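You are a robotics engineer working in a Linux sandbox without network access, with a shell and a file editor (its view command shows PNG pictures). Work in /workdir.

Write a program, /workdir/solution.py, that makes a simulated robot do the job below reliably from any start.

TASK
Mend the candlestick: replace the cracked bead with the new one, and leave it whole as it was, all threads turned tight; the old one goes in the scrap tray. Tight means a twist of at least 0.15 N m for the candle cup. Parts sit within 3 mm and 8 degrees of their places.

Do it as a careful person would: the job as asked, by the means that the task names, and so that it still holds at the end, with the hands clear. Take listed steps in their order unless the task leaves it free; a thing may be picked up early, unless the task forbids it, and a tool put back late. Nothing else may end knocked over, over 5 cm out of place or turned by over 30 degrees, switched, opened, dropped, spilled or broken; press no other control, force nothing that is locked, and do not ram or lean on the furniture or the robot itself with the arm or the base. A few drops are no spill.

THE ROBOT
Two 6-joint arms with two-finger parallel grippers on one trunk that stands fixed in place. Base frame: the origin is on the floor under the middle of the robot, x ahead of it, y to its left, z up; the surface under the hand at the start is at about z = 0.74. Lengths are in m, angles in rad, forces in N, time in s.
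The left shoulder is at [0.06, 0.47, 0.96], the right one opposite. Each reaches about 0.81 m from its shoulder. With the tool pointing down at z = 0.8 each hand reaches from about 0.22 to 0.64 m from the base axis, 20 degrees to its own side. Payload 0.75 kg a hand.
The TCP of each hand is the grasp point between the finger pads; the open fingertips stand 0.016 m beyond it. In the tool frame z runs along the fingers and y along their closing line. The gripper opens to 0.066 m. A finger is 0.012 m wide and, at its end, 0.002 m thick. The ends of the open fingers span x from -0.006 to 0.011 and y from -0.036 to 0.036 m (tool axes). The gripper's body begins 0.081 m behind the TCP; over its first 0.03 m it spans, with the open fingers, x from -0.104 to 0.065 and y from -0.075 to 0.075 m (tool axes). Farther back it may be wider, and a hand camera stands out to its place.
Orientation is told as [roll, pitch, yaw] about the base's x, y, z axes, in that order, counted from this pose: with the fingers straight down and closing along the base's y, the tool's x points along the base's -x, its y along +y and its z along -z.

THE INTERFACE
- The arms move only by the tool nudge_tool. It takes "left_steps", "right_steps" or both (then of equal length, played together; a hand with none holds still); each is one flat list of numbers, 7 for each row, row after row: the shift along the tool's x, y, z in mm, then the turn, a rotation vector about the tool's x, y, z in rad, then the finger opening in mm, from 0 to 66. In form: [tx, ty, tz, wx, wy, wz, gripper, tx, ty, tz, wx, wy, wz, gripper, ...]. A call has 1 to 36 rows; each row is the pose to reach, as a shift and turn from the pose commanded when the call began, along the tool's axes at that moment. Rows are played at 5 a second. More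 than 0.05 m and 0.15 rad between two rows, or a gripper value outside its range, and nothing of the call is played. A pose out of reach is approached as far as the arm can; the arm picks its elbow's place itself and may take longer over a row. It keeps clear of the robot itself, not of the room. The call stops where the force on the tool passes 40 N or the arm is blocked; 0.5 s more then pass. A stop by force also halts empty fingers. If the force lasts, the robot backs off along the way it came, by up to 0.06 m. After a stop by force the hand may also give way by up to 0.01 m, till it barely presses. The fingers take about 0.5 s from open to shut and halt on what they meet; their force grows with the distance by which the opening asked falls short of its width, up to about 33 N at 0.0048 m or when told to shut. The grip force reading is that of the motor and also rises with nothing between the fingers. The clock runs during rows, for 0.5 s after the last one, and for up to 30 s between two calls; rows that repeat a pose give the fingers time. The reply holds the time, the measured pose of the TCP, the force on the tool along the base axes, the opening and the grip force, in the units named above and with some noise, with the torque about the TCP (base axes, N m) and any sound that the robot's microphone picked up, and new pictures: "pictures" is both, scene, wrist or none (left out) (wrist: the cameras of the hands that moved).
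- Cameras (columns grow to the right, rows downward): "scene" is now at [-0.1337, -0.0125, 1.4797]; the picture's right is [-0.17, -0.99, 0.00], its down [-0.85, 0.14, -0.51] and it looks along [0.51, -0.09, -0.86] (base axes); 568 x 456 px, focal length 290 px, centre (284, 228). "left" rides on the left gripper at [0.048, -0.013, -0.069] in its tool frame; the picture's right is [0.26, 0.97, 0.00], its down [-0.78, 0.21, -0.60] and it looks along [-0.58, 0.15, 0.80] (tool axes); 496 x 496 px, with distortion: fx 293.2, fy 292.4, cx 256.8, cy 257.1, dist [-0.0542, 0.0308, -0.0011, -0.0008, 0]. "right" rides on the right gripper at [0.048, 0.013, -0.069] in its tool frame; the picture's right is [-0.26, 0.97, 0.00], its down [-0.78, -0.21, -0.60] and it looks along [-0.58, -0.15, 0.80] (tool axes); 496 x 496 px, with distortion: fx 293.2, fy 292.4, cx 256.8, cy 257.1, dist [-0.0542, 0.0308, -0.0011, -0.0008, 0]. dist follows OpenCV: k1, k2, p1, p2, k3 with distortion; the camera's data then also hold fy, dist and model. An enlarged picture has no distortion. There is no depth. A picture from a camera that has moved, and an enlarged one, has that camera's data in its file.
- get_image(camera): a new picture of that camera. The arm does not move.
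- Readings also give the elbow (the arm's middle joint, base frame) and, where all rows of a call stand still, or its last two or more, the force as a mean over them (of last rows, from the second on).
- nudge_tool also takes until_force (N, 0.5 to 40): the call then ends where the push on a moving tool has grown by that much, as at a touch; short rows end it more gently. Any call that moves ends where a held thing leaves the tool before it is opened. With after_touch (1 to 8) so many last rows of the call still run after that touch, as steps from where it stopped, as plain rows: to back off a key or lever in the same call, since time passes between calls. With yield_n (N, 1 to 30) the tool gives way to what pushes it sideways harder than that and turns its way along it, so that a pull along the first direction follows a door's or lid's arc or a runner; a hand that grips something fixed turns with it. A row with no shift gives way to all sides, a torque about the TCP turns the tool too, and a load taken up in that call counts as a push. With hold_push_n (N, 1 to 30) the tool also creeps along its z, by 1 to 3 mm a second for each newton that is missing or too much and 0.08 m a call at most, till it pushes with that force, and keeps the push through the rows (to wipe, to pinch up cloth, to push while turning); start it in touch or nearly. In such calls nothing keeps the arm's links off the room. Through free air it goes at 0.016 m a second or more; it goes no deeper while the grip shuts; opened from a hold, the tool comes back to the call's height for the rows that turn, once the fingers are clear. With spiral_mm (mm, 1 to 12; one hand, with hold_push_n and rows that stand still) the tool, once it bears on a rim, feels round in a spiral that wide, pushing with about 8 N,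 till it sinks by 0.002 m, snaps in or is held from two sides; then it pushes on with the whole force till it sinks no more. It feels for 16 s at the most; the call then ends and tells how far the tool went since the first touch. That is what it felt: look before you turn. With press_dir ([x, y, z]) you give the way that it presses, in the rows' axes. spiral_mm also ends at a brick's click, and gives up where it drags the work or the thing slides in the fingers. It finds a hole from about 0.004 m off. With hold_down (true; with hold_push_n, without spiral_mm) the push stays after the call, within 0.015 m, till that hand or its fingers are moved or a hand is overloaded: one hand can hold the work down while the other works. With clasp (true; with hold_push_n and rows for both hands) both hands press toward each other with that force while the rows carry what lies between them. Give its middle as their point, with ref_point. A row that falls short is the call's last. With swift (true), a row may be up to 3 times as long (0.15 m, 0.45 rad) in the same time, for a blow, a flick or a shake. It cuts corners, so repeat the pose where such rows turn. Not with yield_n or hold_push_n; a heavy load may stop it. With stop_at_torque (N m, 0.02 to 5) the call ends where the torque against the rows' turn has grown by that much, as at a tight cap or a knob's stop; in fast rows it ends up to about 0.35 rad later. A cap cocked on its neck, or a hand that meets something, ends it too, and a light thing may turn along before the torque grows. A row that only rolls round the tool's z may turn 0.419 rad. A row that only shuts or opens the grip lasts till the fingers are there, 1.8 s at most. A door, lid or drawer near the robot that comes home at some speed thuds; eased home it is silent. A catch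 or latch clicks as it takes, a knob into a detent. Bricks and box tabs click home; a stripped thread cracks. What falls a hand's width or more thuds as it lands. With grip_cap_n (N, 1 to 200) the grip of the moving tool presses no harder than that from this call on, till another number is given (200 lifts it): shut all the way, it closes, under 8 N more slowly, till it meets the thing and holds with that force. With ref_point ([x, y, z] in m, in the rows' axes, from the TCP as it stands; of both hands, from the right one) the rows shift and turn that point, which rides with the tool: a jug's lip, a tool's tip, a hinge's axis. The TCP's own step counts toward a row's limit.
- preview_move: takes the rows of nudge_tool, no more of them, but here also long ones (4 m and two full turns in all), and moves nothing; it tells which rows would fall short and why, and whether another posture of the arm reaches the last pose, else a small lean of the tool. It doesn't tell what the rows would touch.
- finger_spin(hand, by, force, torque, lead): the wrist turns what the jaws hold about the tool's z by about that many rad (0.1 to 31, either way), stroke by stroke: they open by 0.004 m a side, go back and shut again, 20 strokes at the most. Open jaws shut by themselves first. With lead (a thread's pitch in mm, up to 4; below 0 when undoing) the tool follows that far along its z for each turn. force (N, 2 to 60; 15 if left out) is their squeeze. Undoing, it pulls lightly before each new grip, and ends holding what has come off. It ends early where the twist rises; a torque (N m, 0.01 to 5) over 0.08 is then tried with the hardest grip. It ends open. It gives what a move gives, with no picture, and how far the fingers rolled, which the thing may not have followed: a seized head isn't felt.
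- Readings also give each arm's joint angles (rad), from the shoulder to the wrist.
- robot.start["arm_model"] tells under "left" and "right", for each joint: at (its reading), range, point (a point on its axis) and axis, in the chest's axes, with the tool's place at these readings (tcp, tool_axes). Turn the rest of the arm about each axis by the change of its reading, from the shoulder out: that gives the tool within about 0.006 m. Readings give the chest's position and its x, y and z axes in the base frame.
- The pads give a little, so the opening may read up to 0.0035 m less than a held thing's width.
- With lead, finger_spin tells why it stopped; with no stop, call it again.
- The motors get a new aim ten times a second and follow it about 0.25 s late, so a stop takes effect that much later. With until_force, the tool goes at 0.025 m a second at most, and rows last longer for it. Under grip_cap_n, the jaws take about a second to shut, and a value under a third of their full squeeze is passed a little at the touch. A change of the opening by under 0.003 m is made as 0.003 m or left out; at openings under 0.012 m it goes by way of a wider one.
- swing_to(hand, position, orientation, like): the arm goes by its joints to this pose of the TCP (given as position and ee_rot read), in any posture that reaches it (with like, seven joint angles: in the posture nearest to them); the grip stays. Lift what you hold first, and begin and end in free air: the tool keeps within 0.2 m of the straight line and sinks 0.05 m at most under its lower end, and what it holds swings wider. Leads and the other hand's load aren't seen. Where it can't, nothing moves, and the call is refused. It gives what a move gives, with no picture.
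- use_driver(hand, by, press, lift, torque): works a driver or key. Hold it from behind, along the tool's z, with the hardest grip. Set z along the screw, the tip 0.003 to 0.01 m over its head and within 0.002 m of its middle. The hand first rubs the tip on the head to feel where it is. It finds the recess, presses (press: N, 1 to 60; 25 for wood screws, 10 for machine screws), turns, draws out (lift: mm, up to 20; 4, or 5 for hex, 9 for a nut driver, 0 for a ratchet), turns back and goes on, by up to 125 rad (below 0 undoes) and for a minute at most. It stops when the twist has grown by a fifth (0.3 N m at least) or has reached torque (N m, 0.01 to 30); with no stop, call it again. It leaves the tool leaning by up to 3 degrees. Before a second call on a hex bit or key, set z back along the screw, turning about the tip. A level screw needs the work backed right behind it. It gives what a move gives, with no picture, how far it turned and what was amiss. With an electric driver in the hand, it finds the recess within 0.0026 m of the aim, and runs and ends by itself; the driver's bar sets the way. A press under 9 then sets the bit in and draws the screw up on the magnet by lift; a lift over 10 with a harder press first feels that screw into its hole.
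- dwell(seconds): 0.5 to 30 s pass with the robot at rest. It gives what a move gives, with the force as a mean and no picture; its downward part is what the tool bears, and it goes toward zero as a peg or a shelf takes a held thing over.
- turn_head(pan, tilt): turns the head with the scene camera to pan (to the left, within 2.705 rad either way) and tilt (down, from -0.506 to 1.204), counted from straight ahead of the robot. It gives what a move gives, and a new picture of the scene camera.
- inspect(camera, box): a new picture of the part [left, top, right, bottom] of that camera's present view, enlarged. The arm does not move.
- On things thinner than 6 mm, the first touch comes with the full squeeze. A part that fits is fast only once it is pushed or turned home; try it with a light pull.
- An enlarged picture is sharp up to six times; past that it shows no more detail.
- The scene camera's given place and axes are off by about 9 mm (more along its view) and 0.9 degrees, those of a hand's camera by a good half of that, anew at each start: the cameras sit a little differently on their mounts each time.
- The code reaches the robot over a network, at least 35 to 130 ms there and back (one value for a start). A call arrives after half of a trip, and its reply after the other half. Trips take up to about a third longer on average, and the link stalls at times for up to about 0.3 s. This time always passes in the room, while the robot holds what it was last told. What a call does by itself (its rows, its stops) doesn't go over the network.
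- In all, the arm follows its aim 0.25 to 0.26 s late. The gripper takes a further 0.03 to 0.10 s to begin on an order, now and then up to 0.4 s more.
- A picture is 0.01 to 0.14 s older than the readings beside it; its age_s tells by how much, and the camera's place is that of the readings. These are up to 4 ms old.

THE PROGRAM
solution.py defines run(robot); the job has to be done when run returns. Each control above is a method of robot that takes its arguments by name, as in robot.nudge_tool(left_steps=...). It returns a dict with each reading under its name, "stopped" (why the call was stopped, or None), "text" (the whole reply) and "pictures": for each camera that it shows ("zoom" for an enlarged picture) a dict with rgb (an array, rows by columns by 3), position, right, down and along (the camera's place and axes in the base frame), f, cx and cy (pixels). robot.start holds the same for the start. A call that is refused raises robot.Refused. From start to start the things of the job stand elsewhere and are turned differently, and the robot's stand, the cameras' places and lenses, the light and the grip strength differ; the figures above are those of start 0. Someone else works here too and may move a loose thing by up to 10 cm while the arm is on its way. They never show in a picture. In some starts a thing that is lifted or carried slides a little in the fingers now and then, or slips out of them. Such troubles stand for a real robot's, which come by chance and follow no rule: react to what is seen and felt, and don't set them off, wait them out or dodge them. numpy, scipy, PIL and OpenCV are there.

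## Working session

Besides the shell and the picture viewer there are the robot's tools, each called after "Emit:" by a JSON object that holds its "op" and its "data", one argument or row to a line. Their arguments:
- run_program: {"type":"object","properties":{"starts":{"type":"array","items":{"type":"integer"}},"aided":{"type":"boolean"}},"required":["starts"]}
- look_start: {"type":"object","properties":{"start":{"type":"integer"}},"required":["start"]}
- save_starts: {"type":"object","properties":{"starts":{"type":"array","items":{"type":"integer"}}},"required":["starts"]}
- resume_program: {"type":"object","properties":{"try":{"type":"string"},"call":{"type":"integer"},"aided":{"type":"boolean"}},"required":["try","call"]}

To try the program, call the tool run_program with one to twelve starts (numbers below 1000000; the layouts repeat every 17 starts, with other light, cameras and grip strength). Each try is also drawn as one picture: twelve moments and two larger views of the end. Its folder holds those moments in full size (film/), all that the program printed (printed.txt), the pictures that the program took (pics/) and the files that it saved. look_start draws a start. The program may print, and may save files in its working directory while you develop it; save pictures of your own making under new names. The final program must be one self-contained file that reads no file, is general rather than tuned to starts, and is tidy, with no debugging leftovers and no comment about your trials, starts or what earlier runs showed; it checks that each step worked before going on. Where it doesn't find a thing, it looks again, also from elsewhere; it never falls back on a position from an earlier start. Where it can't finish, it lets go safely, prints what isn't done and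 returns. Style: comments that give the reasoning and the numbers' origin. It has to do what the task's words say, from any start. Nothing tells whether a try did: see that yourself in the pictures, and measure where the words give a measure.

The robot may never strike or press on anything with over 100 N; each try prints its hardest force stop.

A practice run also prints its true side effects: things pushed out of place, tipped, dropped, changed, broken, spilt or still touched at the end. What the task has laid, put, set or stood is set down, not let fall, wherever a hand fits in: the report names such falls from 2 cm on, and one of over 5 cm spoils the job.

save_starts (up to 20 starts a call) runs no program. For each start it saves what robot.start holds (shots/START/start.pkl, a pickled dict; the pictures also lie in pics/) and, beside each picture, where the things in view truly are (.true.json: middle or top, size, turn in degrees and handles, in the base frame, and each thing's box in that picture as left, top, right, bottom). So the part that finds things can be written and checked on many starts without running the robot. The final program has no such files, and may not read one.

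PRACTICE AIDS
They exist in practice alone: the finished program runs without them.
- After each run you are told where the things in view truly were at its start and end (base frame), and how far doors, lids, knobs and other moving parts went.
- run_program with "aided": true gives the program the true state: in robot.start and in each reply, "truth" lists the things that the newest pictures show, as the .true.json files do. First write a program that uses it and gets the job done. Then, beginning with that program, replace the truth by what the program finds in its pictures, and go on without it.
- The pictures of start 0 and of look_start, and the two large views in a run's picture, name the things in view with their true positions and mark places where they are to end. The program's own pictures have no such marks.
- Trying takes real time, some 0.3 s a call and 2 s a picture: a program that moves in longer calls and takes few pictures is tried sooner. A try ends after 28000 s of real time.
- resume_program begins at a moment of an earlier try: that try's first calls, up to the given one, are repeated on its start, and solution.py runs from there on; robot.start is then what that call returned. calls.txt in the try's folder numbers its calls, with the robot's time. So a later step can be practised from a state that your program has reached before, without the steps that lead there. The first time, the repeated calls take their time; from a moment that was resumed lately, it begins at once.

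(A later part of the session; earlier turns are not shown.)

```bash
cd /workdir; cat $(ls -d runs/* | tail -1)/log.txt
```

```text
fingers False [0. 0. 0.]
fingers True [ 0.0039  0.0008 -0.006 ]
True (np.int64(76), np.int64(142), 70)
True (np.int64(72), np.int64(150), 9)
True (np.int64(68), np.int64(111), 6)
True (np.int64(90), np.int64(97), 6)
True (np.float64(0.00042185257284137266), np.float64(0.0008670146322340422), np.float64(0.0023762222214713013))
True (np.float64(0.00045720019927908575), np.float64(-0.0009013542633063976), np.float64(0.002077814085833096))
gripped t 39.3 true [380.3 -47.9 885.1] F [1.0, 1.6, 0.2] T [0.21, -0.14, -0.03] gap 0.0269 gf 24.8 stop None
      T  | pan [0.38, -0.048, 0.855] y-90.0 t0 | cup [0.38, -0.048, 0.873] y-90.0 t0 | foot [0.38, -0.048, 0.808] y-90.0 t0
first bit t 41.5 true [380.8 -48.3 885. ] F [1.8, 2.4, -0.7] T [0.05, -0.13, 0.0] gap 0.0269 gf 25.1 stop None
      T  | pan [0.38, -0.048, 0.855] y-87.0 t0 | cup [0.38, -0.048, 0.873] y-73.0 t0 | foot [0.38, -0.048, 0.808] y-87.0 t0
turned t 47.1 true [378.4 -47.1 885.2] F [1.4, 1.9, 0.4] T [-0.08, -0.02, 0.05] gap 0.0269 gf 24.5 stop None
      T  | pan [0.38, -0.049, 0.856] y-86.0 t0 | cup [0.38, -0.049, 0.873] y59.0 t0 | foot [0.38, -0.049, 0.808] y-86.0 t0
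True (np.float64(0.00020504906616466672), np.float64(0.0008086660565074233), np.float64(0.005959063080106775))
gripped t 65.9 true [380.1 -48.3 886.1] F [1.2, 2.1, 0.9] T [0.14, -0.12, 0.04] gap 0.0265 gf 24.8 stop None
first bit t 67.7 true [380.2 -48.3 886. ] F [1.7, 1.5, 0.5] T [0.04, 0.04, -0.05] gap 0.0265 gf 24.7 stop None
turned t 73.1 true [379.1 -48.2 886.3] F [-3.6, -4.2, -0.5] T [0.21, -0.17, -0.03] gap 0.0265 gf 24.7 stop None
      T  | pan [0.38, -0.049, 0.855] y-85.0 t0 | cup [0.38, -0.049, 0.874] y-152.0 t0 | foot [0.38, -0.049, 0.808] y-85.0 t0
True (np.float64(2.2222188126170456e-05), np.float64(-0.0002751222528747377), np.float64(0.0022414180305601584))
gripped t 83.2 true [380.  -48.2 885.8] F [2.5, 3.2, -0.2] T [0.04, -0.04, 0.01] gap 0.0265 gf 24.5 stop None
first bit t 85.0 true [379.5 -48.3 885.8] F [2.1, 3.0, 0.2] T [-0.05, -0.04, -0.01] gap 0.0265 gf 24.8 stop None
turned t 90.4 true [378.4 -48.1 886.2] F [3.9, 6.6, 0.1] T [-0.06, -0.06, -0.03] gap 0.0265 gf 24.4 stop None
      T  | pan [0.38, -0.049, 0.856] y-84.0 t0 | cup [0.38, -0.049, 0.874] y-3.0 t0 | foot [0.38, -0.049, 0.808] y-84.0 t0
True (np.float64(0.000305604496303582), np.float64(-0.0007948416384396806), np.float64(0.003749324451758754))
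gripped t 99.2 true [380.6 -48.1 885.1] F [3.1, 1.6, 1.0] T [0.05, 0.02, 0.0] gap 0.0265 gf 24.6 stop None
first bit t 101.0 true [380.5 -48.1 885.1] F [3.3, 4.5, -1.3] T [0.07, -0.02, -0.03] gap 0.0265 gf 24.2 stop None
turned t 106.4 true [378.3 -47.8 885.3] F [4.1, 5.6, -1.1] T [-0.17, 0.09, 0.0] gap 0.0265 gf 24.0 stop None
      T  | pan [0.38, -0.049, 0.856] y-83.0 t0 | cup [0.38, -0.049, 0.874] y146.0 t0 | foot [0.38, -0.049, 0.808] y-83.0 t0
True (np.float64(0.00043022815519170514), np.float64(9.752738182866594e-05), np.float64(0.0035838426400647905))
gripped t 116.6 true [379.6 -48.3 886.1] F [2.4, 3.4, 0.0] T [-0.09, 0.07, 0.04] gap 0.0265 gf 24.3 stop None
first bit t 118.4 true [379.8 -48.1 886.3] F [-5.7, -6.6, 0.5] T [0.1, -0.07, -0.07] gap 0.0265 gf 24.0 stop None
turned t 123.8 true [379.3 -48.2 886.5] F [-0.2, 0.0, 0.8] T [-0.12, 0.07, -0.02] gap 0.0265 gf 25.1 stop None
      T  | pan [0.381, -0.049, 0.856] y-83.0 t0 | cup [0.38, -0.049, 0.875] y-65.0 t0 | foot [0.38, -0.049, 0.808] y-83.0 t0
True (np.float64(0.00019243621484830648), np.float64(-0.0008079461306482738), np.float64(0.0031062016594991374))
gripped t 132.9 true [379.8 -48.8 883.5] F [2.8, 3.7, 0.0] T [-0.02, 0.03, -0.01] gap 0.0269 gf 24.7 stop None
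first bit t 134.7 true [378.7 -48.4 883.4] F [3.3, 3.8, -4.6] T [0.1, 0.13, 0.02] gap 0.0269 gf 25.0 stop None
turned t 140.1 true [378.3 -48.3 884.2] F [-3.7, -3.6, -6.5] T [0.05, -0.13, -0.05] gap 0.0269 gf 24.6 stop None
      T  | pan [0.38, -0.049, 0.856] y-81.0 t0 | cup [0.38, -0.049, 0.876] y84.0 t0 | foot [0.38, -0.049, 0.809] y-81.0 t0
False (np.float64(0.0010377161480621478), np.float64(-0.000999681682910869), np.float64(0.0024990196572293286))
gripped t 158.3 true [379.8 -48.5 885.6] F [-3.9, -5.3, 0.2] T [0.11, -0.07, -0.02] gap 0.0269 gf 24.4 stop None
first bit t 160.1 true [379.9 -48.3 885.6] F [1.0, 1.1, 0.1] T [-0.09, -0.04, 0.02] gap 0.0269 gf 23.9 stop None
turned t 165.5 true [377.9 -46.7 886.1] F [-3.3, -2.7, 0.6] T [0.07, -0.12, -0.04] gap 0.0269 gf 24.5 stop None
      T  | pan [0.38, -0.048, 0.856] y-81.0 t0 | cup [0.38, -0.048, 0.876] y-127.0 t0 | foot [0.38, -0.048, 0.808] y-81.0 t0
True (np.float64(0.0001723878896595688), np.float64(0.0006873173186630055), np.float64(0.0021433264186218976))
gripped t 177.1 true [380.1 -48.4 886.7] F [2.3, 1.8, -0.5] T [0.12, -0.05, 0.03] gap 0.0269 gf 23.9 stop None
first bit t 178.9 true [380.3 -48.2 886.5] F [-0.1, -0.5, 5.1] T [-0.06, 0.12, 0.02] gap 0.0269 gf 25.0 stop None
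turned t 184.3 true [378.2 -46.8 887. ] F [-3.5, -3.4, 3.2] T [0.04, 0.0, -0.04] gap 0.0269 gf 24.4 stop None
      T  | pan [0.38, -0.048, 0.856] y-80.0 t0 | cup [0.38, -0.048, 0.876] y22.0 t0 | foot [0.38, -0.048, 0.808] y-80.0 t0
```

```bash
cd /workdir && ls && ls runs && wc -l src/*.py && cat mk.sh && cat src/a_base.py
```

```text
__pycache__
an1.py
an10.py
an2.py
an3.py
an4.py
an5.py
an6.py
an7.py
an8.py
an9.py
kin.py
lib0.py
m.png
mk.sh
mont.py
off.py
pics
plot.py
runs
shots
solution.py
src
start0
vis0.py
x1.py
002_start0
003_start1
004_start1
005_start1
006_start1
006_start7
007_start1
007_start19
007_start7
008_start1
  111 src/a_base.py
  185 src/b_view.py
   91 src/c_calib.py
  178 src/d_hand.py
   33 src/dev.py
   94 src/dev_arm.py
  692 total
#!/bin/bash
# dev build: core + dev helpers + the given experiment
cd /workdir; cat src/a_base.py src/b_view.py src/c_calib.py src/d_hand.py src/dev.py $1 > solution.py; python3 -m py_compile solution.py
import cv2
import numpy as np
from scipy.linalg import block_diag
from scipy.spatial.transform import Rotation

UP = np.array([0.0, 0.0, 1.0])
TOOL_DOWN = np.diag([-1.0, 1.0, -1.0])      # tool axes at roll = pitch = yaw = 0


def unit(v):
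    return np.asarray(v, float) / np.linalg.norm(v)


def turn(vector):
    """Rotation matrix of a rotation vector."""
    return cv2.Rodrigues(np.asarray(vector, float))[0]


def turn_of(matrix):
    """Rotation vector of a rotation matrix."""
    return Rotation.from_matrix(matrix).as_rotvec()


def frame(R, p):
    T = np.eye(4)
    T[:3, :3], T[:3, 3] = R, p
    return T


def inverse(T):
    return frame(T[:3, :3].T, -T[:3, :3].T @ T[:3, 3])


def apply(T, points):
    return np.asarray(points, float) @ T[:3, :3].T + T[:3, 3]


def shifted(T, by):
    return frame(T[:3, :3], T[:3, 3] + by)


def between(A, B, share):
    """The pose that lies this share of the way from A to B."""
    R = turn(share * turn_of(B[:3, :3] @ A[:3, :3].T)) @ A[:3, :3]
    return frame(R, A[:3, 3] + share * (B[:3, 3] - A[:3, 3]))


def apart(A, B):
    """Distance and angle between two poses."""
    return np.linalg.norm(A[:3, 3] - B[:3, 3]), np.linalg.norm(turn_of(A[:3, :3] @ B[:3, :3].T))


def tool_pose(p, yaw, lean=0.0):
    """Fingers down, leaning forward (away from the hand camera) by lean, the whole turned by yaw."""
    return frame(turn(UP * yaw) @ turn([0.0, -lean, 0.0]) @ TOOL_DOWN, p)


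class Chain:
    """Forward and inverse kinematics from robot.start["arm_model"]."""

    def __init__(self, start, side):
        model = start["arm_model"][side]
        chest = frame(np.array(start["chest axes"], float).T, start["chest position"])
        self.used = [i for i, axis in enumerate(model["axis"]) if np.linalg.norm(axis) > 0.5]
        self.at = np.array(model["at"])[self.used]
        self.range = np.array(model["range"])[self.used]
        self.axes = np.array([unit(model["axis"][i]) for i in self.used]) @ chest[:3, :3].T
        self.points = apply(chest, np.array(model["point"])[self.used])
        u, _, v = np.linalg.svd(np.array(model["tool_axes"]).T)
        self.tool = chest @ frame(u @ v, model["tcp"])
        self.shoulder = self.points[1]

    def links(self, q):
        """The tool's pose, and each joint's axis and a point on it."""
        T, axes, points = np.eye(4), [], []
        for axis, point, angle in zip(self.axes, self.points, q - self.at):
            axes.append(T[:3, :3] @ axis)
            points.append(T[:3, :3] @ point + T[:3, 3])
            R = turn(axis * angle)
            T = T @ frame(R, point - R @ point)
        return T @ self.tool, np.array(axes), np.array(points)

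    def pose(self, q):
        return self.links(q)[0]

    def jacobian(self, q):
        T, axes, points = self.links(q)
        return T, np.vstack([np.cross(axes, T[:3, 3] - points).T, axes.T])

    def weight(self, q):
        """Rough torque of gravity on each joint (N m), from masses at elbow, wrist and hand."""
        T, axes, points = self.links(q)
        masses = ((2, 5.0, points[2]), (3, 6.0, points[4]), (5, 8.0, (points[4] + T[:3, 3]) / 2))
        torque = np.zeros(6)
        for joints, newtons, place in masses:
            lever = place - points[:joints]
            torque[:joints] += newtons * (axes[:joints, 1] * lever[:, 0] - axes[:joints, 0] * lever[:, 1])
        return torque

    def joints(self, T, near):
        """Joint angles for the pose T in the posture of near, or None if it is out of reach."""
        q = np.array(near, float)
        for _ in range(40):
            now, J = self.jacobian(q)
            miss = np.r_[T[:3, 3] - now[:3, 3], turn_of(T[:3, :3] @ now[:3, :3].T)]
            if np.abs(miss).max() < 1e-6:
                return q
            step = np.linalg.solve(J.T @ J + 1e-7 * np.eye(6), J.T @ miss)
            q += step * min(1.0, 0.3 / np.abs(step).max())
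            q[2] = max(q[2], 0.02)
        return None
```

```bash
cd /workdir && cat src/b_view.py && cat src/c_calib.py
```

```text
class View:
    """A picture with its lens and the pose that the robot gives for its camera."""

    def __init__(self, picture):
        self.rgb = np.asarray(picture["rgb"], np.float32)
        self.focal = np.array([picture["f"], picture.get("fy", picture["f"])])
        self.centre = np.array([picture["cx"], picture["cy"]]) - 0.5    # cx, cy count from the corner
        self.dist = np.array(picture.get("dist", np.zeros(5)), float)
        u, _, v = np.linalg.svd(np.c_[picture["right"], picture["down"], picture["along"]])
        self.given = frame(u @ v, picture["position"])
        self.pose = self.given          # the best known pose in the world

    def project(self, points, camera=None):
        """Pixels of points; camera is the camera's pose in the points' frame."""
        camera = self.pose if camera is None else camera
        p = (np.asarray(points, float) - camera[:3, 3]) @ camera[:3, :3]
        depth = np.maximum(p[..., 2], 1e-3)
        x, y = p[..., 0] / depth, p[..., 1] / depth
        r2 = np.minimum(x * x + y * y, 3.0)
        k1, k2, p1, p2, k3 = self.dist
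        gain = 1 + r2 * (k1 + r2 * (k2 + r2 * k3))
        bent = np.stack([x * gain + 2 * p1 * x * y + p2 * (r2 + 2 * x * x),
                         y * gain + 2 * p2 * x * y + p1 * (r2 + 2 * y * y)], -1)
        return bent * self.focal + self.centre

    def colours(self, pixels, image=None):
        """Colours at a 2-D array of pixels; NaN outside the picture."""
        pixels = np.clip(pixels, -1e4, 1e4).astype(np.float32)
        return cv2.remap(self.rgb if image is None else image, pixels[..., 0], pixels[..., 1],
                         cv2.INTER_LINEAR, borderMode=cv2.BORDER_CONSTANT, borderValue=(np.nan,) * 4)

    def normals(self, camera, points, tangents, outwards):
        """Pixels of an outline, and its unit normals in the picture, pointing outward."""
        pixels = self.project(points, camera)
        along = self.project(points + 1e-4 * tangents, camera) - pixels
        normals = along[:, ::-1] * [1, -1] / (np.linalg.norm(along, axis=1)[:, None] + 1e-12)
        side = ((self.project(points + 1e-4 * outwards, camera) - pixels) * normals).sum(1)
        return pixels, normals * np.where(side < 0, -1, 1)[:, None]


# Edges are sought in colour profiles across the outline, sampled every half pixel from inside
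# to outside. A rule turns profiles into edge strengths: zero where the edge is of the wrong kind.
MARGIN = 10     # samples at each end of a profile that only serve the rules


def ahead(profile, samples):
    return np.roll(profile, -samples, axis=1)


def rise(profile):
    return ahead(profile, 2) - ahead(profile, -2)


def warmth(rgb):
    """Above 0.15 for wood, above 0.7 for the red tray, below zero for the green board."""
    return (rgb[..., 0] - rgb[..., 1]) / (rgb.mean(-1) + 8)


def wood_to_board(profile):
    warm, light = warmth(profile), profile.mean(-1)
    inside, outside = ahead(warm, -6), ahead(warm, 7)
    fits = (inside > 0.1) & (inside < 0.6) & (outside < inside - 0.15) & (outside < 0.04)
    fits &= (ahead(light, 7) > 30) & (ahead(light, -6) > 35)
    return -rise(profile[..., 0] - 0.9 * profile[..., 1]), fits, 5.0


def black_to_light(profile):
    light = profile.mean(-1)
    return rise(light), ahead(light, -5) < np.minimum(70, 0.7 * ahead(light, 5)), 12.0


def any_edge(profile):
    return np.linalg.norm(rise(profile), axis=-1), True, 10.0


def find_edges(view, camera, outline, reach, rule):
    """For each point of the outline, the best edge within reach pixels along its normal."""
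    points = outline[0]
    pixels, normals = view.normals(camera, *outline)
    offsets = np.arange(-2 * reach - MARGIN, 2 * reach + MARGIN + 1) / 2
    line = pixels[:, None] + offsets[:, None] * normals[:, None]
    beside = (normals[:, ::-1] * [1, -1])[:, None]
    profile = sum(view.colours(line + k * beside) for k in (-1, 0, 1)) / 3
    seen = ~np.isnan(profile[:, len(offsets) // 2, 0]) & (apply(inverse(camera), points)[:, 2] > 0.02)
    with np.errstate(invalid="ignore"):
        strength, fits, least = rule(profile)
    strength = np.nan_to_num(strength)
    peaks = fits & (strength >= ahead(strength, 1)) & (strength >= ahead(strength, -1))
    # of two edges of like strength the nearer one is taken
    score = np.where(peaks, strength / (1 + (offsets / reach) ** 2), 0)[:, MARGIN:-MARGIN]
    best = score.argmax(1) + MARGIN
    top = strength[np.arange(len(best)), best]
    window = best[:, None] + np.arange(-3, 4)
    weight = np.maximum(np.take_along_axis(strength, window, 1) - 0.5 * top[:, None], 0)
    offset = (weight * offsets[window]).sum(1) / (weight.sum(1) + 1e-9)
    found = seen & (score.max(1) > 0) & (top > least)
    return found, pixels + offset[:, None] * normals, normals


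def fit_edges(view, outline_from, camera_at, prior, cov, reaches, rule, start=None):
    """Adjust parameters so that a known outline falls on the picture's edges.

    camera_at(x) is the camera's pose in the outline's frame, outline_from(eye) the outline as seen
    from there. Returns x, its covariance, and for each point of the outline whether it met an edge.
    """
    x = np.array(prior if start is None else start, float)
    n = len(x)
    stiffness = np.zeros((n + 1, n + 1))
    stiffness[:n, :n] = np.linalg.inv(cov)
    stiffness[n, n] = 1 / 0.3 ** 2      # blur and glare shift all edges alike, by some 0.3 px
    bias = 0.0
    for reach in reaches:
        camera = camera_at(x)
        outline = outline_from(camera[:3, 3])
        found, pixels, normals = find_edges(view, camera, outline, reach, rule)
        points, pixels, normals = outline[0][found], pixels[found], normals[found]

        def misses(at):
            return ((view.project(points, camera_at(at)) - pixels) * normals).sum(1)

        miss = misses(x)
        J = np.stack([(misses(x + 1e-6 * e) - miss) / 1e-6 for e in np.eye(n)] + [np.ones(len(miss))], 1)
        step = np.r_[np.zeros(n), bias]
        for scale in np.geomspace(reach / 2, max(0.5, reach / 10), 8):
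            # neighbouring points share their errors, so each counts as 0.7 px; outliers fade out
            weight = 1 / (1 + ((miss + J @ step) / scale) ** 2) ** 2 / max(0.7, scale) ** 2
            information = stiffness + (J.T * weight) @ J
            step = -np.linalg.solve(information, (J.T * weight) @ miss + stiffness @ np.r_[x - prior, 0])
        x, bias = x + step[:n], step[n]
    met = found.copy()
    met[found] = np.abs(miss + J @ step) < 1.0
    return x, np.linalg.inv(information)[:n, :n], met


def circle(radius, z, count):
    """Outline of a circle about the z axis: points, tangents and outward directions."""
    angle = np.arange(count) * 2 * np.pi / count
    out = np.c_[np.cos(angle), np.sin(angle), np.zeros(count)]
    return radius * out + z * UP, np.cross(UP, out), out


def segment(a, b, outward, count):
    a, b = np.asarray(a, float), np.asarray(b, float)
    return np.linspace(a, b, count), np.tile(unit(b - a), (count, 1)), np.tile(unit(outward), (count, 1))


def joined(outlines):
    return tuple(np.vstack(column) for column in zip(*outlines))


# The repair board, in its own frame: origin on its top in the middle of the wooden ring that
# seats the candlestick's foot, y along its length. Sizes as measured in pictures.
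BOARD_HALF = np.array([0.12, 0.25])
RING_RADIUS, RING_HEIGHT, RING_POINTS = 0.0503, 0.004, 100


def board_outline(eye):
    """The ring's outer edge, then those edges of the board behind which the table shows."""
    points, tangents, out = circle(RING_RADIUS, RING_HEIGHT, RING_POINTS)
    # where the ring's side faces the camera, its shaded wall blurs the edge: about half of it counts
    facing = ((eye - points) * out).sum(1) > 0
    points[facing, 2] = 0.6 * RING_HEIGHT
    parts = [(points, tangents, out)]
    for axis in (0, 1):
        for sign in (-1, 1):
            normal, along = sign * np.eye(3)[axis], np.eye(3)[1 - axis] * (BOARD_HALF[1 - axis] - 0.012)
            if eye @ normal < BOARD_HALF[axis]:
                middle = normal * BOARD_HALF[axis]
                parts.append(segment(middle - along, middle + along, -normal, int(400 * BOARD_HALF[1 - axis])))
    return joined(parts)


def finger_outline(gap):
    """The three straight edges of each fingertip that the hand camera sees, in tool axes."""
    parts = []
    for side in (-1, 1):
        def at(x, y, z):
            return np.array([x / 1000, side * (y / 1000 + gap / 2), z / 1000])
        # millimetres, fitted to enlarged pictures at several openings
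        parts += [segment(at(-1.8, 0.0, 14.5), at(-9.0, 1.9, -6.0), [-1, -side, 0], 14),
                  segment(at(0.7, -0.15, 16.0), at(6.8, -0.15, 16.0), [0, -side / 2, 1], 10),
                  segment(at(8.95, 1.65, 15.0), at(12.0, 9.7, -2.0), [1, side, 1], 14)]
    return joined(parts)


class Calibration:
    """Where one hand and its camera truly are, learnt from every picture of the board.

    The readings differ from the truth by an offset in each joint, by joints that give under the
    arm's weight, by the stand's place, and by the camera's seat on its mount. A Kalman filter
    holds these; its slow drift lets the newest pictures decide near the present pose.
    """
    OFFSET, GIVE, STAND, MOUNT = slice(0, 6), slice(6, 10), slice(10, 13), slice(13, 19)
    SPREAD = np.r_[0.025, 0.02, 0.02, 0.05, 0.05, 0.05, 0.003, 0.003, 0.01, 0.01, [0.01] * 3, [0.005] * 3, [0.008] * 3]
    DRIFT = np.r_[[0.0003] * 6, [0.0] * 4, [0.0001] * 3, [0.00002] * 6]
    JITTER = np.r_[[0.00015] * 3, [0.0005] * 3]     # what the model misses in a single picture

    def __init__(self, chain):
        self.chain = chain
        self.x = np.zeros(len(self.SPREAD))
        self.cov = np.diag(self.SPREAD ** 2)

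    def errors(self, q, x):
        return x[self.OFFSET] + np.r_[0, x[self.GIVE], 0] * self.chain.weight(q)

    def tool(self, q, x=None):
        """The tool's true pose at these joint readings."""
        x = self.x if x is None else x
        return shifted(self.chain.pose(q + self.errors(q, x)), x[self.STAND])

    def joints(self, T, near):
        """The joint readings at which the tool truly has the pose T, or None."""
        true = self.chain.joints(shifted(T, -self.x[self.STAND]), near + self.errors(near, self.x))
        if true is None:
            return None
        return true - self.errors(true - self.errors(near, self.x), self.x)

    def mount(self, nominal, x=None):
        """The camera's true pose in tool axes."""
        seat = (self.x if x is None else x)[self.MOUNT]
        return frame(turn(seat[3:]) @ nominal[:3, :3], nominal[:3, 3] + seat[:3])

    def see_fingers(self, view, nominal, gap, reaches):
        outline = finger_outline(gap)
        x, cov, met = fit_edges(view, lambda eye: outline, lambda x: self.mount(nominal, x),
                                self.x, self.cov, reaches, black_to_light)
        # each fingertip has to show most of its edges
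        if min(met[:len(met) // 2].mean(), met[len(met) // 2:].mean()) < 0.6:
            return False
        self.x, self.cov = x, cov
        return True

    def see_board(self, view, nominal, q, board):
        """Learn from the board in this picture, and set the view's pose. False if it isn't seen."""
        n = len(self.x)
        to_board = inverse(board)

        def camera_at(x):
            return to_board @ self.tool(q, x) @ self.mount(nominal, x) @ frame(turn(x[n + 3:]), x[n:n + 3])

        prior = np.r_[self.x, np.zeros(6)]
        cov = block_diag(self.cov + np.diag(self.DRIFT ** 2), np.diag(self.JITTER ** 2))
        view.pose = board @ camera_at(prior)
        # how far off the ring may be in the picture sets the reach of the search
        middle = view.project(np.zeros(3), camera_at(prior))
        J = np.stack([(view.project(np.zeros(3), camera_at(prior + 1e-6 * e)) - middle) / 1e-6
                      for e in np.eye(n + 6)], 1)
        spread = J @ cov @ J.T
        reach = int(np.clip(4 * np.sqrt(np.trace(spread)), 6, 70))
        start = prior
        if reach > 10:
            start = prior + cov @ J.T @ np.linalg.solve(spread, ring_shift(view, camera_at(prior), reach))
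        reaches = (min(reach, 20), min(reach, 10), 5, 3)
        x, cov, met = fit_edges(view, board_outline, camera_at, prior, cov, reaches, wood_to_board, start)
        self.last = (met[:RING_POINTS].sum(), met[RING_POINTS:].sum(), reach)
        if met[:RING_POINTS].sum() < 20 and (reach > 10 or met.sum() < 50):
            return False
        self.x, self.cov = x[:n], cov[:n, :n]
        view.pose = board @ camera_at(x)
        return True


def ring_shift(view, camera, reach):
    """The shift in pixels that best lays the wooden ring on the picture."""
    warm = warmth(cv2.GaussianBlur(view.rgb, (0, 0), 1.0))
    wood, green = ((warm > 0.12) & (warm < 0.6)).astype(np.float32), (warm < 0.03).astype(np.float32)
    shifts = np.stack(np.meshgrid(*[np.arange(-reach, reach + 1, 2)] * 2), -1).reshape(-1, 1, 2)

    def sample(image, radius):
        pixels = view.project(circle(radius, RING_HEIGHT, 48)[0], camera)
        return np.nan_to_num(view.colours(pixels + shifts, image))

    score = sample(wood, 0.93 * RING_RADIUS) * sample(green, 1.12 * RING_RADIUS) * sample(green, 0.75 * RING_RADIUS)
    return shifts[score.sum(1).argmax(), 0]
```

```bash
cd /workdir && cat src/d_hand.py && cat src/dev.py && cat x1.py && cat off.py
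```

```text
class Trouble(Exception):
    """A step could not be done."""


class Link:
    """The robot, with its newest readings."""

    def __init__(self, robot):
        self.robot, self.now = robot, robot.start

    def call(self, control, **arguments):
        reply = getattr(self.robot, control)(**arguments)
        if "right_position" in reply:
            self.now = reply
        return reply

    def picture(self, camera, box=None):
        if box is None:
            return View(self.call("get_image", camera=camera)["pictures"][camera])
        return View(self.call("inspect", camera=camera, box=[int(b) for b in box])["pictures"]["zoom"])


class Hand:
    """Moves one hand to true poses, in spite of its soft and sticking joints.

    A joint rests anywhere within a band around its sagged command: it moves only once the command
    leads by the band's half width. So each row is worked out in joint space, with that lead added
    in the direction each joint has to go. Middle and width of each band are learnt on the way.
    """
    SAG = np.array([0, 0.003, 0.003, 0, 0, 0])                          # rad per N m of weight
    HALF_BAND = np.array([0.003, 0.014, 0.006, 0.002, 0.002, 0.002])    # rad, measured in slow sweeps
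    SCATTER = np.array([0.0015, 0.003, 0.004, 0.002, 0.003, 0.002])     # rad, where a joint comes to rest

    def __init__(self, link, side):
        self.link, self.side = link, side
        self.chain = Chain(link.robot.start, side)
        self.calibration = Calibration(self.chain)
        self.aim = self.reading()       # the pose last commanded, in the robot's own terms
        self.opening = min(66.0, 1000 * self.gap())
        self.band = np.c_[np.zeros(6), self.HALF_BAND]
        self.band_cov = np.array([np.diag([(1.5 * s) ** 2, (0.25 * h) ** 2]) for s, h in zip(self.SCATTER, self.HALF_BAND)])
        self.nominal = None             # the camera's given pose in tool axes

    def value(self, name):
        return self.link.now[f"{self.side}_{name}"]

    def gap(self):
        return self.value("finger_gap")

    def reading(self):
        return frame(Rotation.from_euler("xyz", self.value("ee_rot")).as_matrix() @ TOOL_DOWN, self.value("position"))

    def joints(self):
        """Joint angles; worked back from the pose, which is read more finely than they are."""
        coarse = np.array(self.value("joint angles"))[self.chain.used]
        fine = self.chain.joints(self.reading(), coarse)
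        return coarse if fine is None else fine

    def pose(self):
        return self.calibration.tool(self.joints())

    def command_for(self, q, lead):
        """The pose to command so that the joints rest at q; lead runs from -1 to 1 across each band."""
        return self.chain.pose(q - self.SAG * self.chain.weight(q) - self.band[:, 0] + lead * self.band[:, 1])

    def play(self, aims, **options):
        """Send commanded poses as rows. The robot takes 36 in a call."""
        for first in range(0, len(aims), 36):
            batch, rows = aims[first:first + 36], []
            for aim in batch:
                step = inverse(self.aim) @ aim
                rows += [*(1000 * step[:3, 3]), *turn_of(step[:3, :3]), self.opening]
            reply = self.link.call("nudge_tool", **{f"{self.side}_steps": [float(v) for v in rows]}, **options)
            self.aim = batch[-1]
            if reply["stopped"]:
                self.aim = self.command_for(self.joints(), 0)
                return False
        return True

    def swing(self, goal):
        """A long move in free air. As it names its goal outright, the command is known after it."""
        rpy = Rotation.from_matrix(goal[:3, :3] @ TOOL_DOWN.T).as_euler("xyz")
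        self.link.call("swing_to", hand=self.side, position=[float(v) for v in goal[:3, 3]],
                       orientation=[float(v) for v in rpy])
        self.aim = goal

    def route(self, goals, stride, q=None):
        """Joint readings, row by row, along straight lines through these true poses; None if out of reach."""
        route = [self.joints() if q is None else q]
        start = self.calibration.tool(route[0])
        for goal in goals:
            distance, angle = apart(start, goal)
            rows = int(np.ceil(max(distance / stride, angle / 0.11, 0.01)))
            for row in range(1, rows + 1):
                route.append(self.calibration.joints(between(start, goal, row / rows), route[-1]))
                if route[-1] is None:
                    return None
            start = goal
        return np.array(route)

    def move(self, *goals, stride=0.02, free=True, **options):
        """Go through these true poses. With free, nothing is touched, so the miss teaches the bands."""
        route = self.route(goals, stride)
        if route is None:
            raise Trouble(f"the {self.side} arm can't reach its goal")
        ways, way, mark = [], np.zeros(6), route[0]
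        for q in route[1:]:
            moves = np.abs(q - mark) > 0.0006       # a joint with less to go is left where it sticks
            way, mark = np.where(moves, np.sign(q - mark), way), np.where(moves, q, mark)
            ways.append(way)
        # first take up the bands, and at the end go back toward their middles, where the arm stays put
        aims = [self.command_for(route[0], 0.7 * ways[0])]
        aims += [self.command_for(q, way) for q, way in zip(route[1:], ways)]
        aims += [aims[-1], self.command_for(route[-1], 0.3 * way)]
        done = self.play(aims, **options)
        if done and free:
            self.learn_bands(self.joints() - route[-1], way, np.abs(route[-1] - route[0])[:5].max())
        return done

    def learn_bands(self, miss, way, travel):
        for j in range(6):
            cov = self.band_cov[j] + np.diag([0.03 + 2 * travel ** 2, 0.002]) * self.SCATTER[j] ** 2
            if way[j]:
                seen = np.array([1.0, -way[j]])
                gain = cov @ seen / (seen @ cov @ seen + self.SCATTER[j] ** 2)
                self.band[j] += gain * np.clip(miss[j], -4 * self.SCATTER[j], 4 * self.SCATTER[j])
                cov = cov - np.outer(gain, seen @ cov)
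            self.band_cov[j] = cov

    def miss(self, goal):
        """Sideways and upward distance (m) and angle (rad) from the goal."""
        now = self.pose()
        off = now[:3, 3] - goal[:3, 3]
        return np.hypot(off[0], off[1]), off[2], apart(now, goal)[1]

    def settle(self, goal, sideways=0.0005, upright=0.001, tries=8, **options):
        """Move and correct until the hand rests this near the goal."""
        for _ in range(tries):
            self.move(goal, **options)
            across, up, angle = self.miss(goal)
            if across < sideways and abs(up) < upright and angle < 0.008:
                return True
        return False

    def grip(self, opening, force=None):
        """Set the opening (mm); with force (N), the squeeze is held to that."""
        self.opening = opening
        self.play([self.aim] * 2, **({} if force is None else {"grip_cap_n": force}))
        return self.gap()

    def look(self, board, point=None, radius=None):
        """A picture from this hand's camera with its true pose; enlarged around a point if one is given."""
        box = None
        if point is not None:
            box = self.box(point, radius)
        view = self.link.picture(self.side, box)
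        nominal = inverse(self.reading()) @ view.given
        if box is None:
            self.nominal, self.lens = nominal, view
        view.sees_board = self.calibration.see_board(view, nominal, self.joints(), board)
        view.mount = self.calibration.mount(nominal)
        return view

    def box(self, point, radius):
        """The square of the camera's view that holds a ball of this radius."""
        camera = self.pose() @ self.calibration.mount(self.nominal)
        size = self.lens.rgb.shape[0]
        half = np.clip(self.lens.focal[0] * radius / np.linalg.norm(point - camera[:3, 3]), size / 12, size / 2)
        middle = np.clip(self.lens.project(point, camera), half, size - half)
        return [*(middle - half), *(middle + half)]

    def find_fingers(self):
        """Seat the camera on its mount by the fingertips in its picture."""
        view = self.link.picture(self.side)
        self.nominal, self.lens = inverse(self.reading()) @ view.given, view
        return self.calibration.see_fingers(view, self.nominal, self.gap(), (40, 25, 12, 6, 3))

import pickle, sys
np.set_printoptions(precision=4, suppress=True, linewidth=170)
_LOG = open('log.txt', 'w')
def log(*a, **k): print(*a, **k, file=_LOG); _LOG.flush()
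SHOTS = []
def keep(tag, view, hand=None, **more):
    d = dict(view.__dict__); d['rgb'] = view.rgb.astype(np.uint8)
    SHOTS.append(dict(tag=tag, view=d, tool=None if hand is None else hand.pose(), gap=None if hand is None else hand.gap(), **more))
    return view
def dump(**more): pickle.dump((SHOTS, more), open('d.pkl', 'wb'))
def show(hand, tag=''):
    r = hand.link.now; h = hand.side; T = hand.pose()
    log(tag,'t',r['t'],'true',np.round(T[:3,3]*1000,1),'F',r[h+'_contact_force'],'T',r[h+'_wrist_torque'],'gap',r[h+'_finger_gap'],'gf',r[h+'_grasp_force'],'stop',r['stopped'])
    ex=[l for l in r['text'].split('\n') if not l.startswith(('t:','left_','right_','chest','head pan')) and 'joints allow' not in l]
    if ex: log('    ',ex)
def truth(r, names=None):
    T={}; s=''
    for t in r.get('truth') or []:
        T.setdefault(t['name'],t)
        if names and any(n in t['name'] for n in names) and 'centre' in t: s+=f" | {t['name'].split()[-1]} {t.get('centre')} y{t.get('yaw')} t{t.get('tilt')}"
    if names: log('      T',s)
    return T
def state_save(name, **objs): pickle.dump({k: {a: b for a, b in (o.__dict__ if hasattr(o,'__dict__') else {'v': o}).items()} for k, o in objs.items()}, open(name, 'wb'))
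def devsetup(robot):
    link=Link(robot); R=Hand(link,'right'); L=Hand(link,'left')
    C=np.array(truth(robot.start)['candlestick foot']['centre'])*[1,1,0]+[0,0,0.752]; board=frame(np.eye(3),C)
    for H,sg in ((L,1),(R,-1)):
        H.swing(tool_pose([0.33,0.40*sg,0.95],0)); H.grip(48); log('fingers',H.find_fingers(),H.calibration.x[13:16])
    head=np.arctan2(*(C-R.chain.shoulder)[1::-1]); fw=np.array([np.cos(head),np.sin(head),0])
    for d,z,yaw,lean in ((0.10,0.23,0,0),(0.05,0.20,1.0,0),(0.05,0.20,-1.2,0),(0.08,0.17,0,0.3)):
        R.move(tool_pose(C-d*fw+z*UP,head+yaw,lean)); v=R.look(board); log(v.sees_board,R.calibration.last)
    return link,R,L,C,board,head,fw
def run(robot):
    link,R,L,C,board,head,fw=devsetup(robot)
    def T(names=('cup','foot','pan')):
        truth(link.call('inspect',camera='right',box=[100,0,400,300]),names)
    P=lambda z,yaw: tool_pose(C+z*UP,head+yaw)
    R.move(P(0.19,0)); R.look(board)
    R.opening=44
    log(R.settle(P(0.165,-1.3)),R.miss(P(0.165,-1.3))); keep('above',R.look(board),R)
    keep('cupzoom',R.look(board,C+0.125*UP,0.04),R)
    z=0.134
    for stroke in range(8):
        log(R.settle(P(z,-1.3),stride=0.01),R.miss(P(z,-1.3)))
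        R.grip(0,25); show(R,'gripped'); 
        if stroke==0: keep('gripped',R.look(board),R); T()
        R.move(P(z,-1.0),free=False); show(R,'first bit')
        if stroke==0: T()
        R.move(P(z,1.3),free=False); show(R,'turned'); T()
        R.grip(44)
    keep('end',R.look(board),R)
    dump(C=C)
# offline helpers
import pickle,sys,glob,json
for f in ['a_base','b_view','c_calib']: exec(open(f'/workdir/src/{f}.py').read())
np.set_printoptions(precision=4, suppress=True, linewidth=170)
def read_pose(now,side): return frame(Rotation.from_euler("xyz", now[side + "_ee_rot"]).as_matrix() @ TOOL_DOWN, now[side + "_position"])
def draw(img,uv,col=(255,0,255),k=1,r=12):
    for u in uv:
        if np.all(np.abs(u)<1e4): cv2.circle(img,(int(round((u[0]+.5)*k*16-8)),int(round((u[1]+.5)*k*16-8))),r,col,-1,cv2.LINE_AA,4)
def tile(imgs,cols,path='/workdir/m.png',size=None):
    if size: imgs=[cv2.resize(i,(size,int(size*i.shape[0]/i.shape[1])),interpolation=cv2.INTER_AREA) for i in imgs]
    h=max(i.shape[0] for i in imgs); w=max(i.shape[1] for i in imgs)
    W=np.zeros((h*((len(imgs)+cols-1)//cols),w*cols,3),np.uint8)
    for k,i in enumerate(imgs): W[(k//cols)*h:(k//cols)*h+i.shape[0],(k%cols)*w:(k%cols)*w+i.shape[1]]=i
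    cv2.imwrite(path,W[...,::-1])
```

View /workdir/start0/pics/000_scene.png

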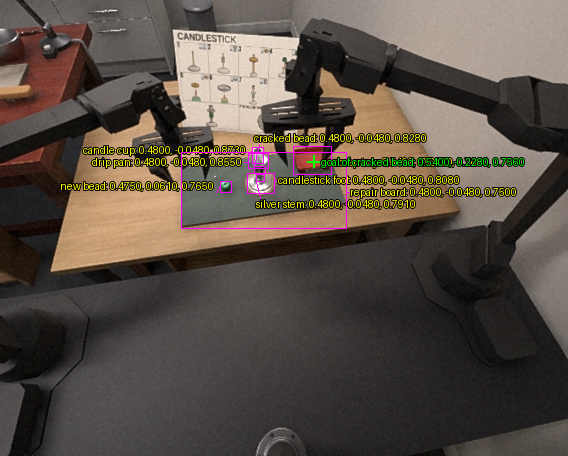

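```bash
cd /workdir && ls runs/008_start1 runs/008_start1/* | head -60; cat runs/008_start1/log.txt | cut -c1-230; tail -5 runs/008_start1/calls.txt; cat shots/1/*scene*.true.json 2>/dev/null | head -c 3000; ls shots/1 shots/1/*
```

```text
runs/008_start1/calls.txt
runs/008_start1/d.pkl
runs/008_start1/film.png
runs/008_start1/log.txt
runs/008_start1/printed.txt
runs/008_start1/solution.py

runs/008_start1:
calls.txt
d.pkl
film
film.png
log.txt
pics
printed.txt
solution.py

runs/008_start1/film:
00_0s.png
01_13s.png
02_30s.png
03_40s.png
04_55s.png
05_73s.png
06_90s.png
07_114s.png
08_131s.png
09_149s.png
10_176s.png
11_186s.png

runs/008_start1/pics:
000_left.json
000_left.png
000_right.json
000_right.png
000_scene.json
000_scene.png
003_left.json
003_left.png
007_right.json
007_right.png
009_right.json
009_right.png
012_right.json
012_right.png
015_right.json
015_right.png
017_right.json
017_right.png
020_right.json
020_right.png
026_right.json
026_right.png
027_zoom.json
027_zoom.png
033_right.json
033_right.png
034_zoom.json
034_zoom.png
fingers False [0. 0. 0.]
fingers True [ 0.0039  0.0008 -0.006 ]
True (np.int64(76), np.int64(142), 70)
True (np.int64(72), np.int64(150), 9)
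True (np.int64(68), np.int64(111), 6)
True (np.int64(90), np.int64(97), 6)
True (np.float64(0.00042185257284137266), np.float64(0.0008670146322340422), np.float64(0.0023762222214713013))
True (np.float64(0.00045720019927908575), np.float64(-0.0009013542633063976), np.float64(0.002077814085833096))
gripped t 39.3 true [380.3 -47.9 885.1] F [1.0, 1.6, 0.2] T [0.21, -0.14, -0.03] gap 0.0269 gf 24.8 stop None
      T  | pan [0.38, -0.048, 0.855] y-90.0 t0 | cup [0.38, -0.048, 0.873] y-90.0 t0 | foot [0.38, -0.048, 0.808] y-90.0 t0
first bit t 41.5 true [380.8 -48.3 885. ] F [1.8, 2.4, -0.7] T [0.05, -0.13, 0.0] gap 0.0269 gf 25.1 stop None
      T  | pan [0.38, -0.048, 0.855] y-87.0 t0 | cup [0.38, -0.048, 0.873] y-73.0 t0 | foot [0.38, -0.048, 0.808] y-87.0 t0
turned t 47.1 true [378.4 -47.1 885.2] F [1.4, 1.9, 0.4] T [-0.08, -0.02, 0.05] gap 0.0269 gf 24.5 stop None
      T  | pan [0.38, -0.049, 0.856] y-86.0 t0 | cup [0.38, -0.049, 0.873] y59.0 t0 | foot [0.38, -0.049, 0.808] y-86.0 t0
True (np.float64(0.00020504906616466672), np.float64(0.0008086660565074233), np.float64(0.005959063080106775))
gripped t 65.9 true [380.1 -48.3 886.1] F [1.2, 2.1, 0.9] T [0.14, -0.12, 0.04] gap 0.0265 gf 24.8 stop None
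first bit t 67.7 true [380.2 -48.3 886. ] F [1.7, 1.5, 0.5] T [0.04, 0.04, -0.05] gap 0.0265 gf 24.7 stop None
turned t 73.1 true [379.1 -48.2 886.3] F [-3.6, -4.2, -0.5] T [0.21, -0.17, -0.03] gap 0.0265 gf 24.7 stop None
      T  | pan [0.38, -0.049, 0.855] y-85.0 t0 | cup [0.38, -0.049, 0.874] y-152.0 t0 | foot [0.38, -0.049, 0.808] y-85.0 t0
True (np.float64(2.2222188126170456e-05), np.float64(-0.0002751222528747377), np.float64(0.0022414180305601584))
gripped t 83.2 true [380.  -48.2 885.8] F [2.5, 3.2, -0.2] T [0.04, -0.04, 0.01] gap 0.0265 gf 24.5 stop None
first bit t 85.0 true [379.5 -48.3 885.8] F [2.1, 3.0, 0.2] T [-0.05, -0.04, -0.01] gap 0.0265 gf 24.8 stop None
turned t 90.4 true [378.4 -48.1 886.2] F [3.9, 6.6, 0.1] T [-0.06, -0.06, -0.03] gap 0.0265 gf 24.4 stop None
      T  | pan [0.38, -0.049, 0.856] y-84.0 t0 | cup [0.38, -0.049, 0.874] y-3.0 t0 | foot [0.38, -0.049, 0.808] y-84.0 t0
True (np.float64(0.000305604496303582), np.float64(-0.0007948416384396806), np.float64(0.003749324451758754))
gripped t 99.2 true [380.6 -48.1 885.1] F [3.1, 1.6, 1.0] T [0.05, 0.02, 0.0] gap 0.0265 gf 24.6 stop None
first bit t 101.0 true [380.5 -48.1 885.1] F [3.3, 4.5, -1.3] T [0.07, -0.02, -0.03] gap 0.0265 gf 24.2 stop None
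turned t 106.4 true [378.3 -47.8 885.3] F [4.1, 5.6, -1.1] T [-0.17, 0.09, 0.0] gap 0.0265 gf 24.0 stop None
      T  | pan [0.38, -0.049, 0.856] y-83.0 t0 | cup [0.38, -0.049, 0.874] y146.0 t0 | foot [0.38, -0.049, 0.808] y-83.0 t0
True (np.float64(0.00043022815519170514), np.float64(9.752738182866594e-05), np.float64(0.0035838426400647905))
gripped t 116.6 true [379.6 -48.3 886.1] F [2.4, 3.4, 0.0] T [-0.09, 0.07, 0.04] gap 0.0265 gf 24.3 stop None
first bit t 118.4 true [379.8 -48.1 886.3] F [-5.7, -6.6, 0.5] T [0.1, -0.07, -0.07] gap 0.0265 gf 24.0 stop None
turned t 123.8 true [379.3 -48.2 886.5] F [-0.2, 0.0, 0.8] T [-0.12, 0.07, -0.02] gap 0.0265 gf 25.1 stop None
      T  | pan [0.381, -0.049, 0.856] y-83.0 t0 | cup [0.38, -0.049, 0.875] y-65.0 t0 | foot [0.38, -0.049, 0.808] y-83.0 t0
True (np.float64(0.00019243621484830648), np.float64(-0.0008079461306482738), np.float64(0.0031062016594991374))
gripped t 132.9 true [379.8 -48.8 883.5] F [2.8, 3.7, 0.0] T [-0.02, 0.03, -0.01] gap 0.0269 gf 24.7 stop None
first bit t 134.7 true [378.7 -48.4 883.4] F [3.3, 3.8, -4.6] T [0.1, 0.13, 0.02] gap 0.0269 gf 25.0 stop None
turned t 140.1 true [378.3 -48.3 884.2] F [-3.7, -3.6, -6.5] T [0.05, -0.13, -0.05] gap 0.0269 gf 24.6 stop None
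      T  | pan [0.38, -0.049, 0.856] y-81.0 t0 | cup [0.38, -0.049, 0.876] y84.0 t0 | foot [0.38, -0.049, 0.809] y-81.0 t0
False (np.float64(0.0010377161480621478), np.float64(-0.000999681682910869), np.float64(0.0024990196572293286))
gripped t 158.3 true [379.8 -48.5 885.6] F [-3.9, -5.3, 0.2] T [0.11, -0.07, -0.02] gap 0.0269 gf 24.4 stop None
first bit t 160.1 true [379.9 -48.3 885.6] F [1.0, 1.1, 0.1] T [-0.09, -0.04, 0.02] gap 0.0269 gf 23.9 stop None
turned t 165.5 true [377.9 -46.7 886.1] F [-3.3, -2.7, 0.6] T [0.07, -0.12, -0.04] gap 0.0269 gf 24.5 stop None
      T  | pan [0.38, -0.048, 0.856] y-81.0 t0 | cup [0.38, -0.048, 0.876] y-127.0 t0 | foot [0.38, -0.048, 0.808] y-81.0 t0
True (np.float64(0.0001723878896595688), np.float64(0.0006873173186630055), np.float64(0.0021433264186218976))
gripped t 177.1 true [380.1 -48.4 886.7] F [2.3, 1.8, -0.5] T [0.12, -0.05, 0.03] gap 0.0269 gf 23.9 stop None
first bit t 178.9 true [380.3 -48.2 886.5] F [-0.1, -0.5, 5.1] T [-0.06, 0.12, 0.02] gap 0.0269 gf 25.0 stop None
turned t 184.3 true [378.2 -46.8 887. ] F [-3.5, -3.4, 3.2] T [0.04, 0.0, -0.04] gap 0.0269 gf 24.4 stop None
      T  | pan [0.38, -0.048, 0.856] y-80.0 t0 | cup [0.38, -0.048, 0.876] y22.0 t0 | foot [0.38, -0.048, 0.808] y-80.0 t0
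90 178.9 s nudge_tool
91 184.3 s nudge_tool
92 184.4 s inspect
93 185.6 s nudge_tool
94 185.7 s get_image
shots/1/start.pkl

shots/1:
pics
start.pkl

shots/1/pics:
000_left.json
000_left.png
000_left.true.json
000_right.json
000_right.png
000_right.true.json
000_scene.json
000_scene.png
000_scene.true.json
```

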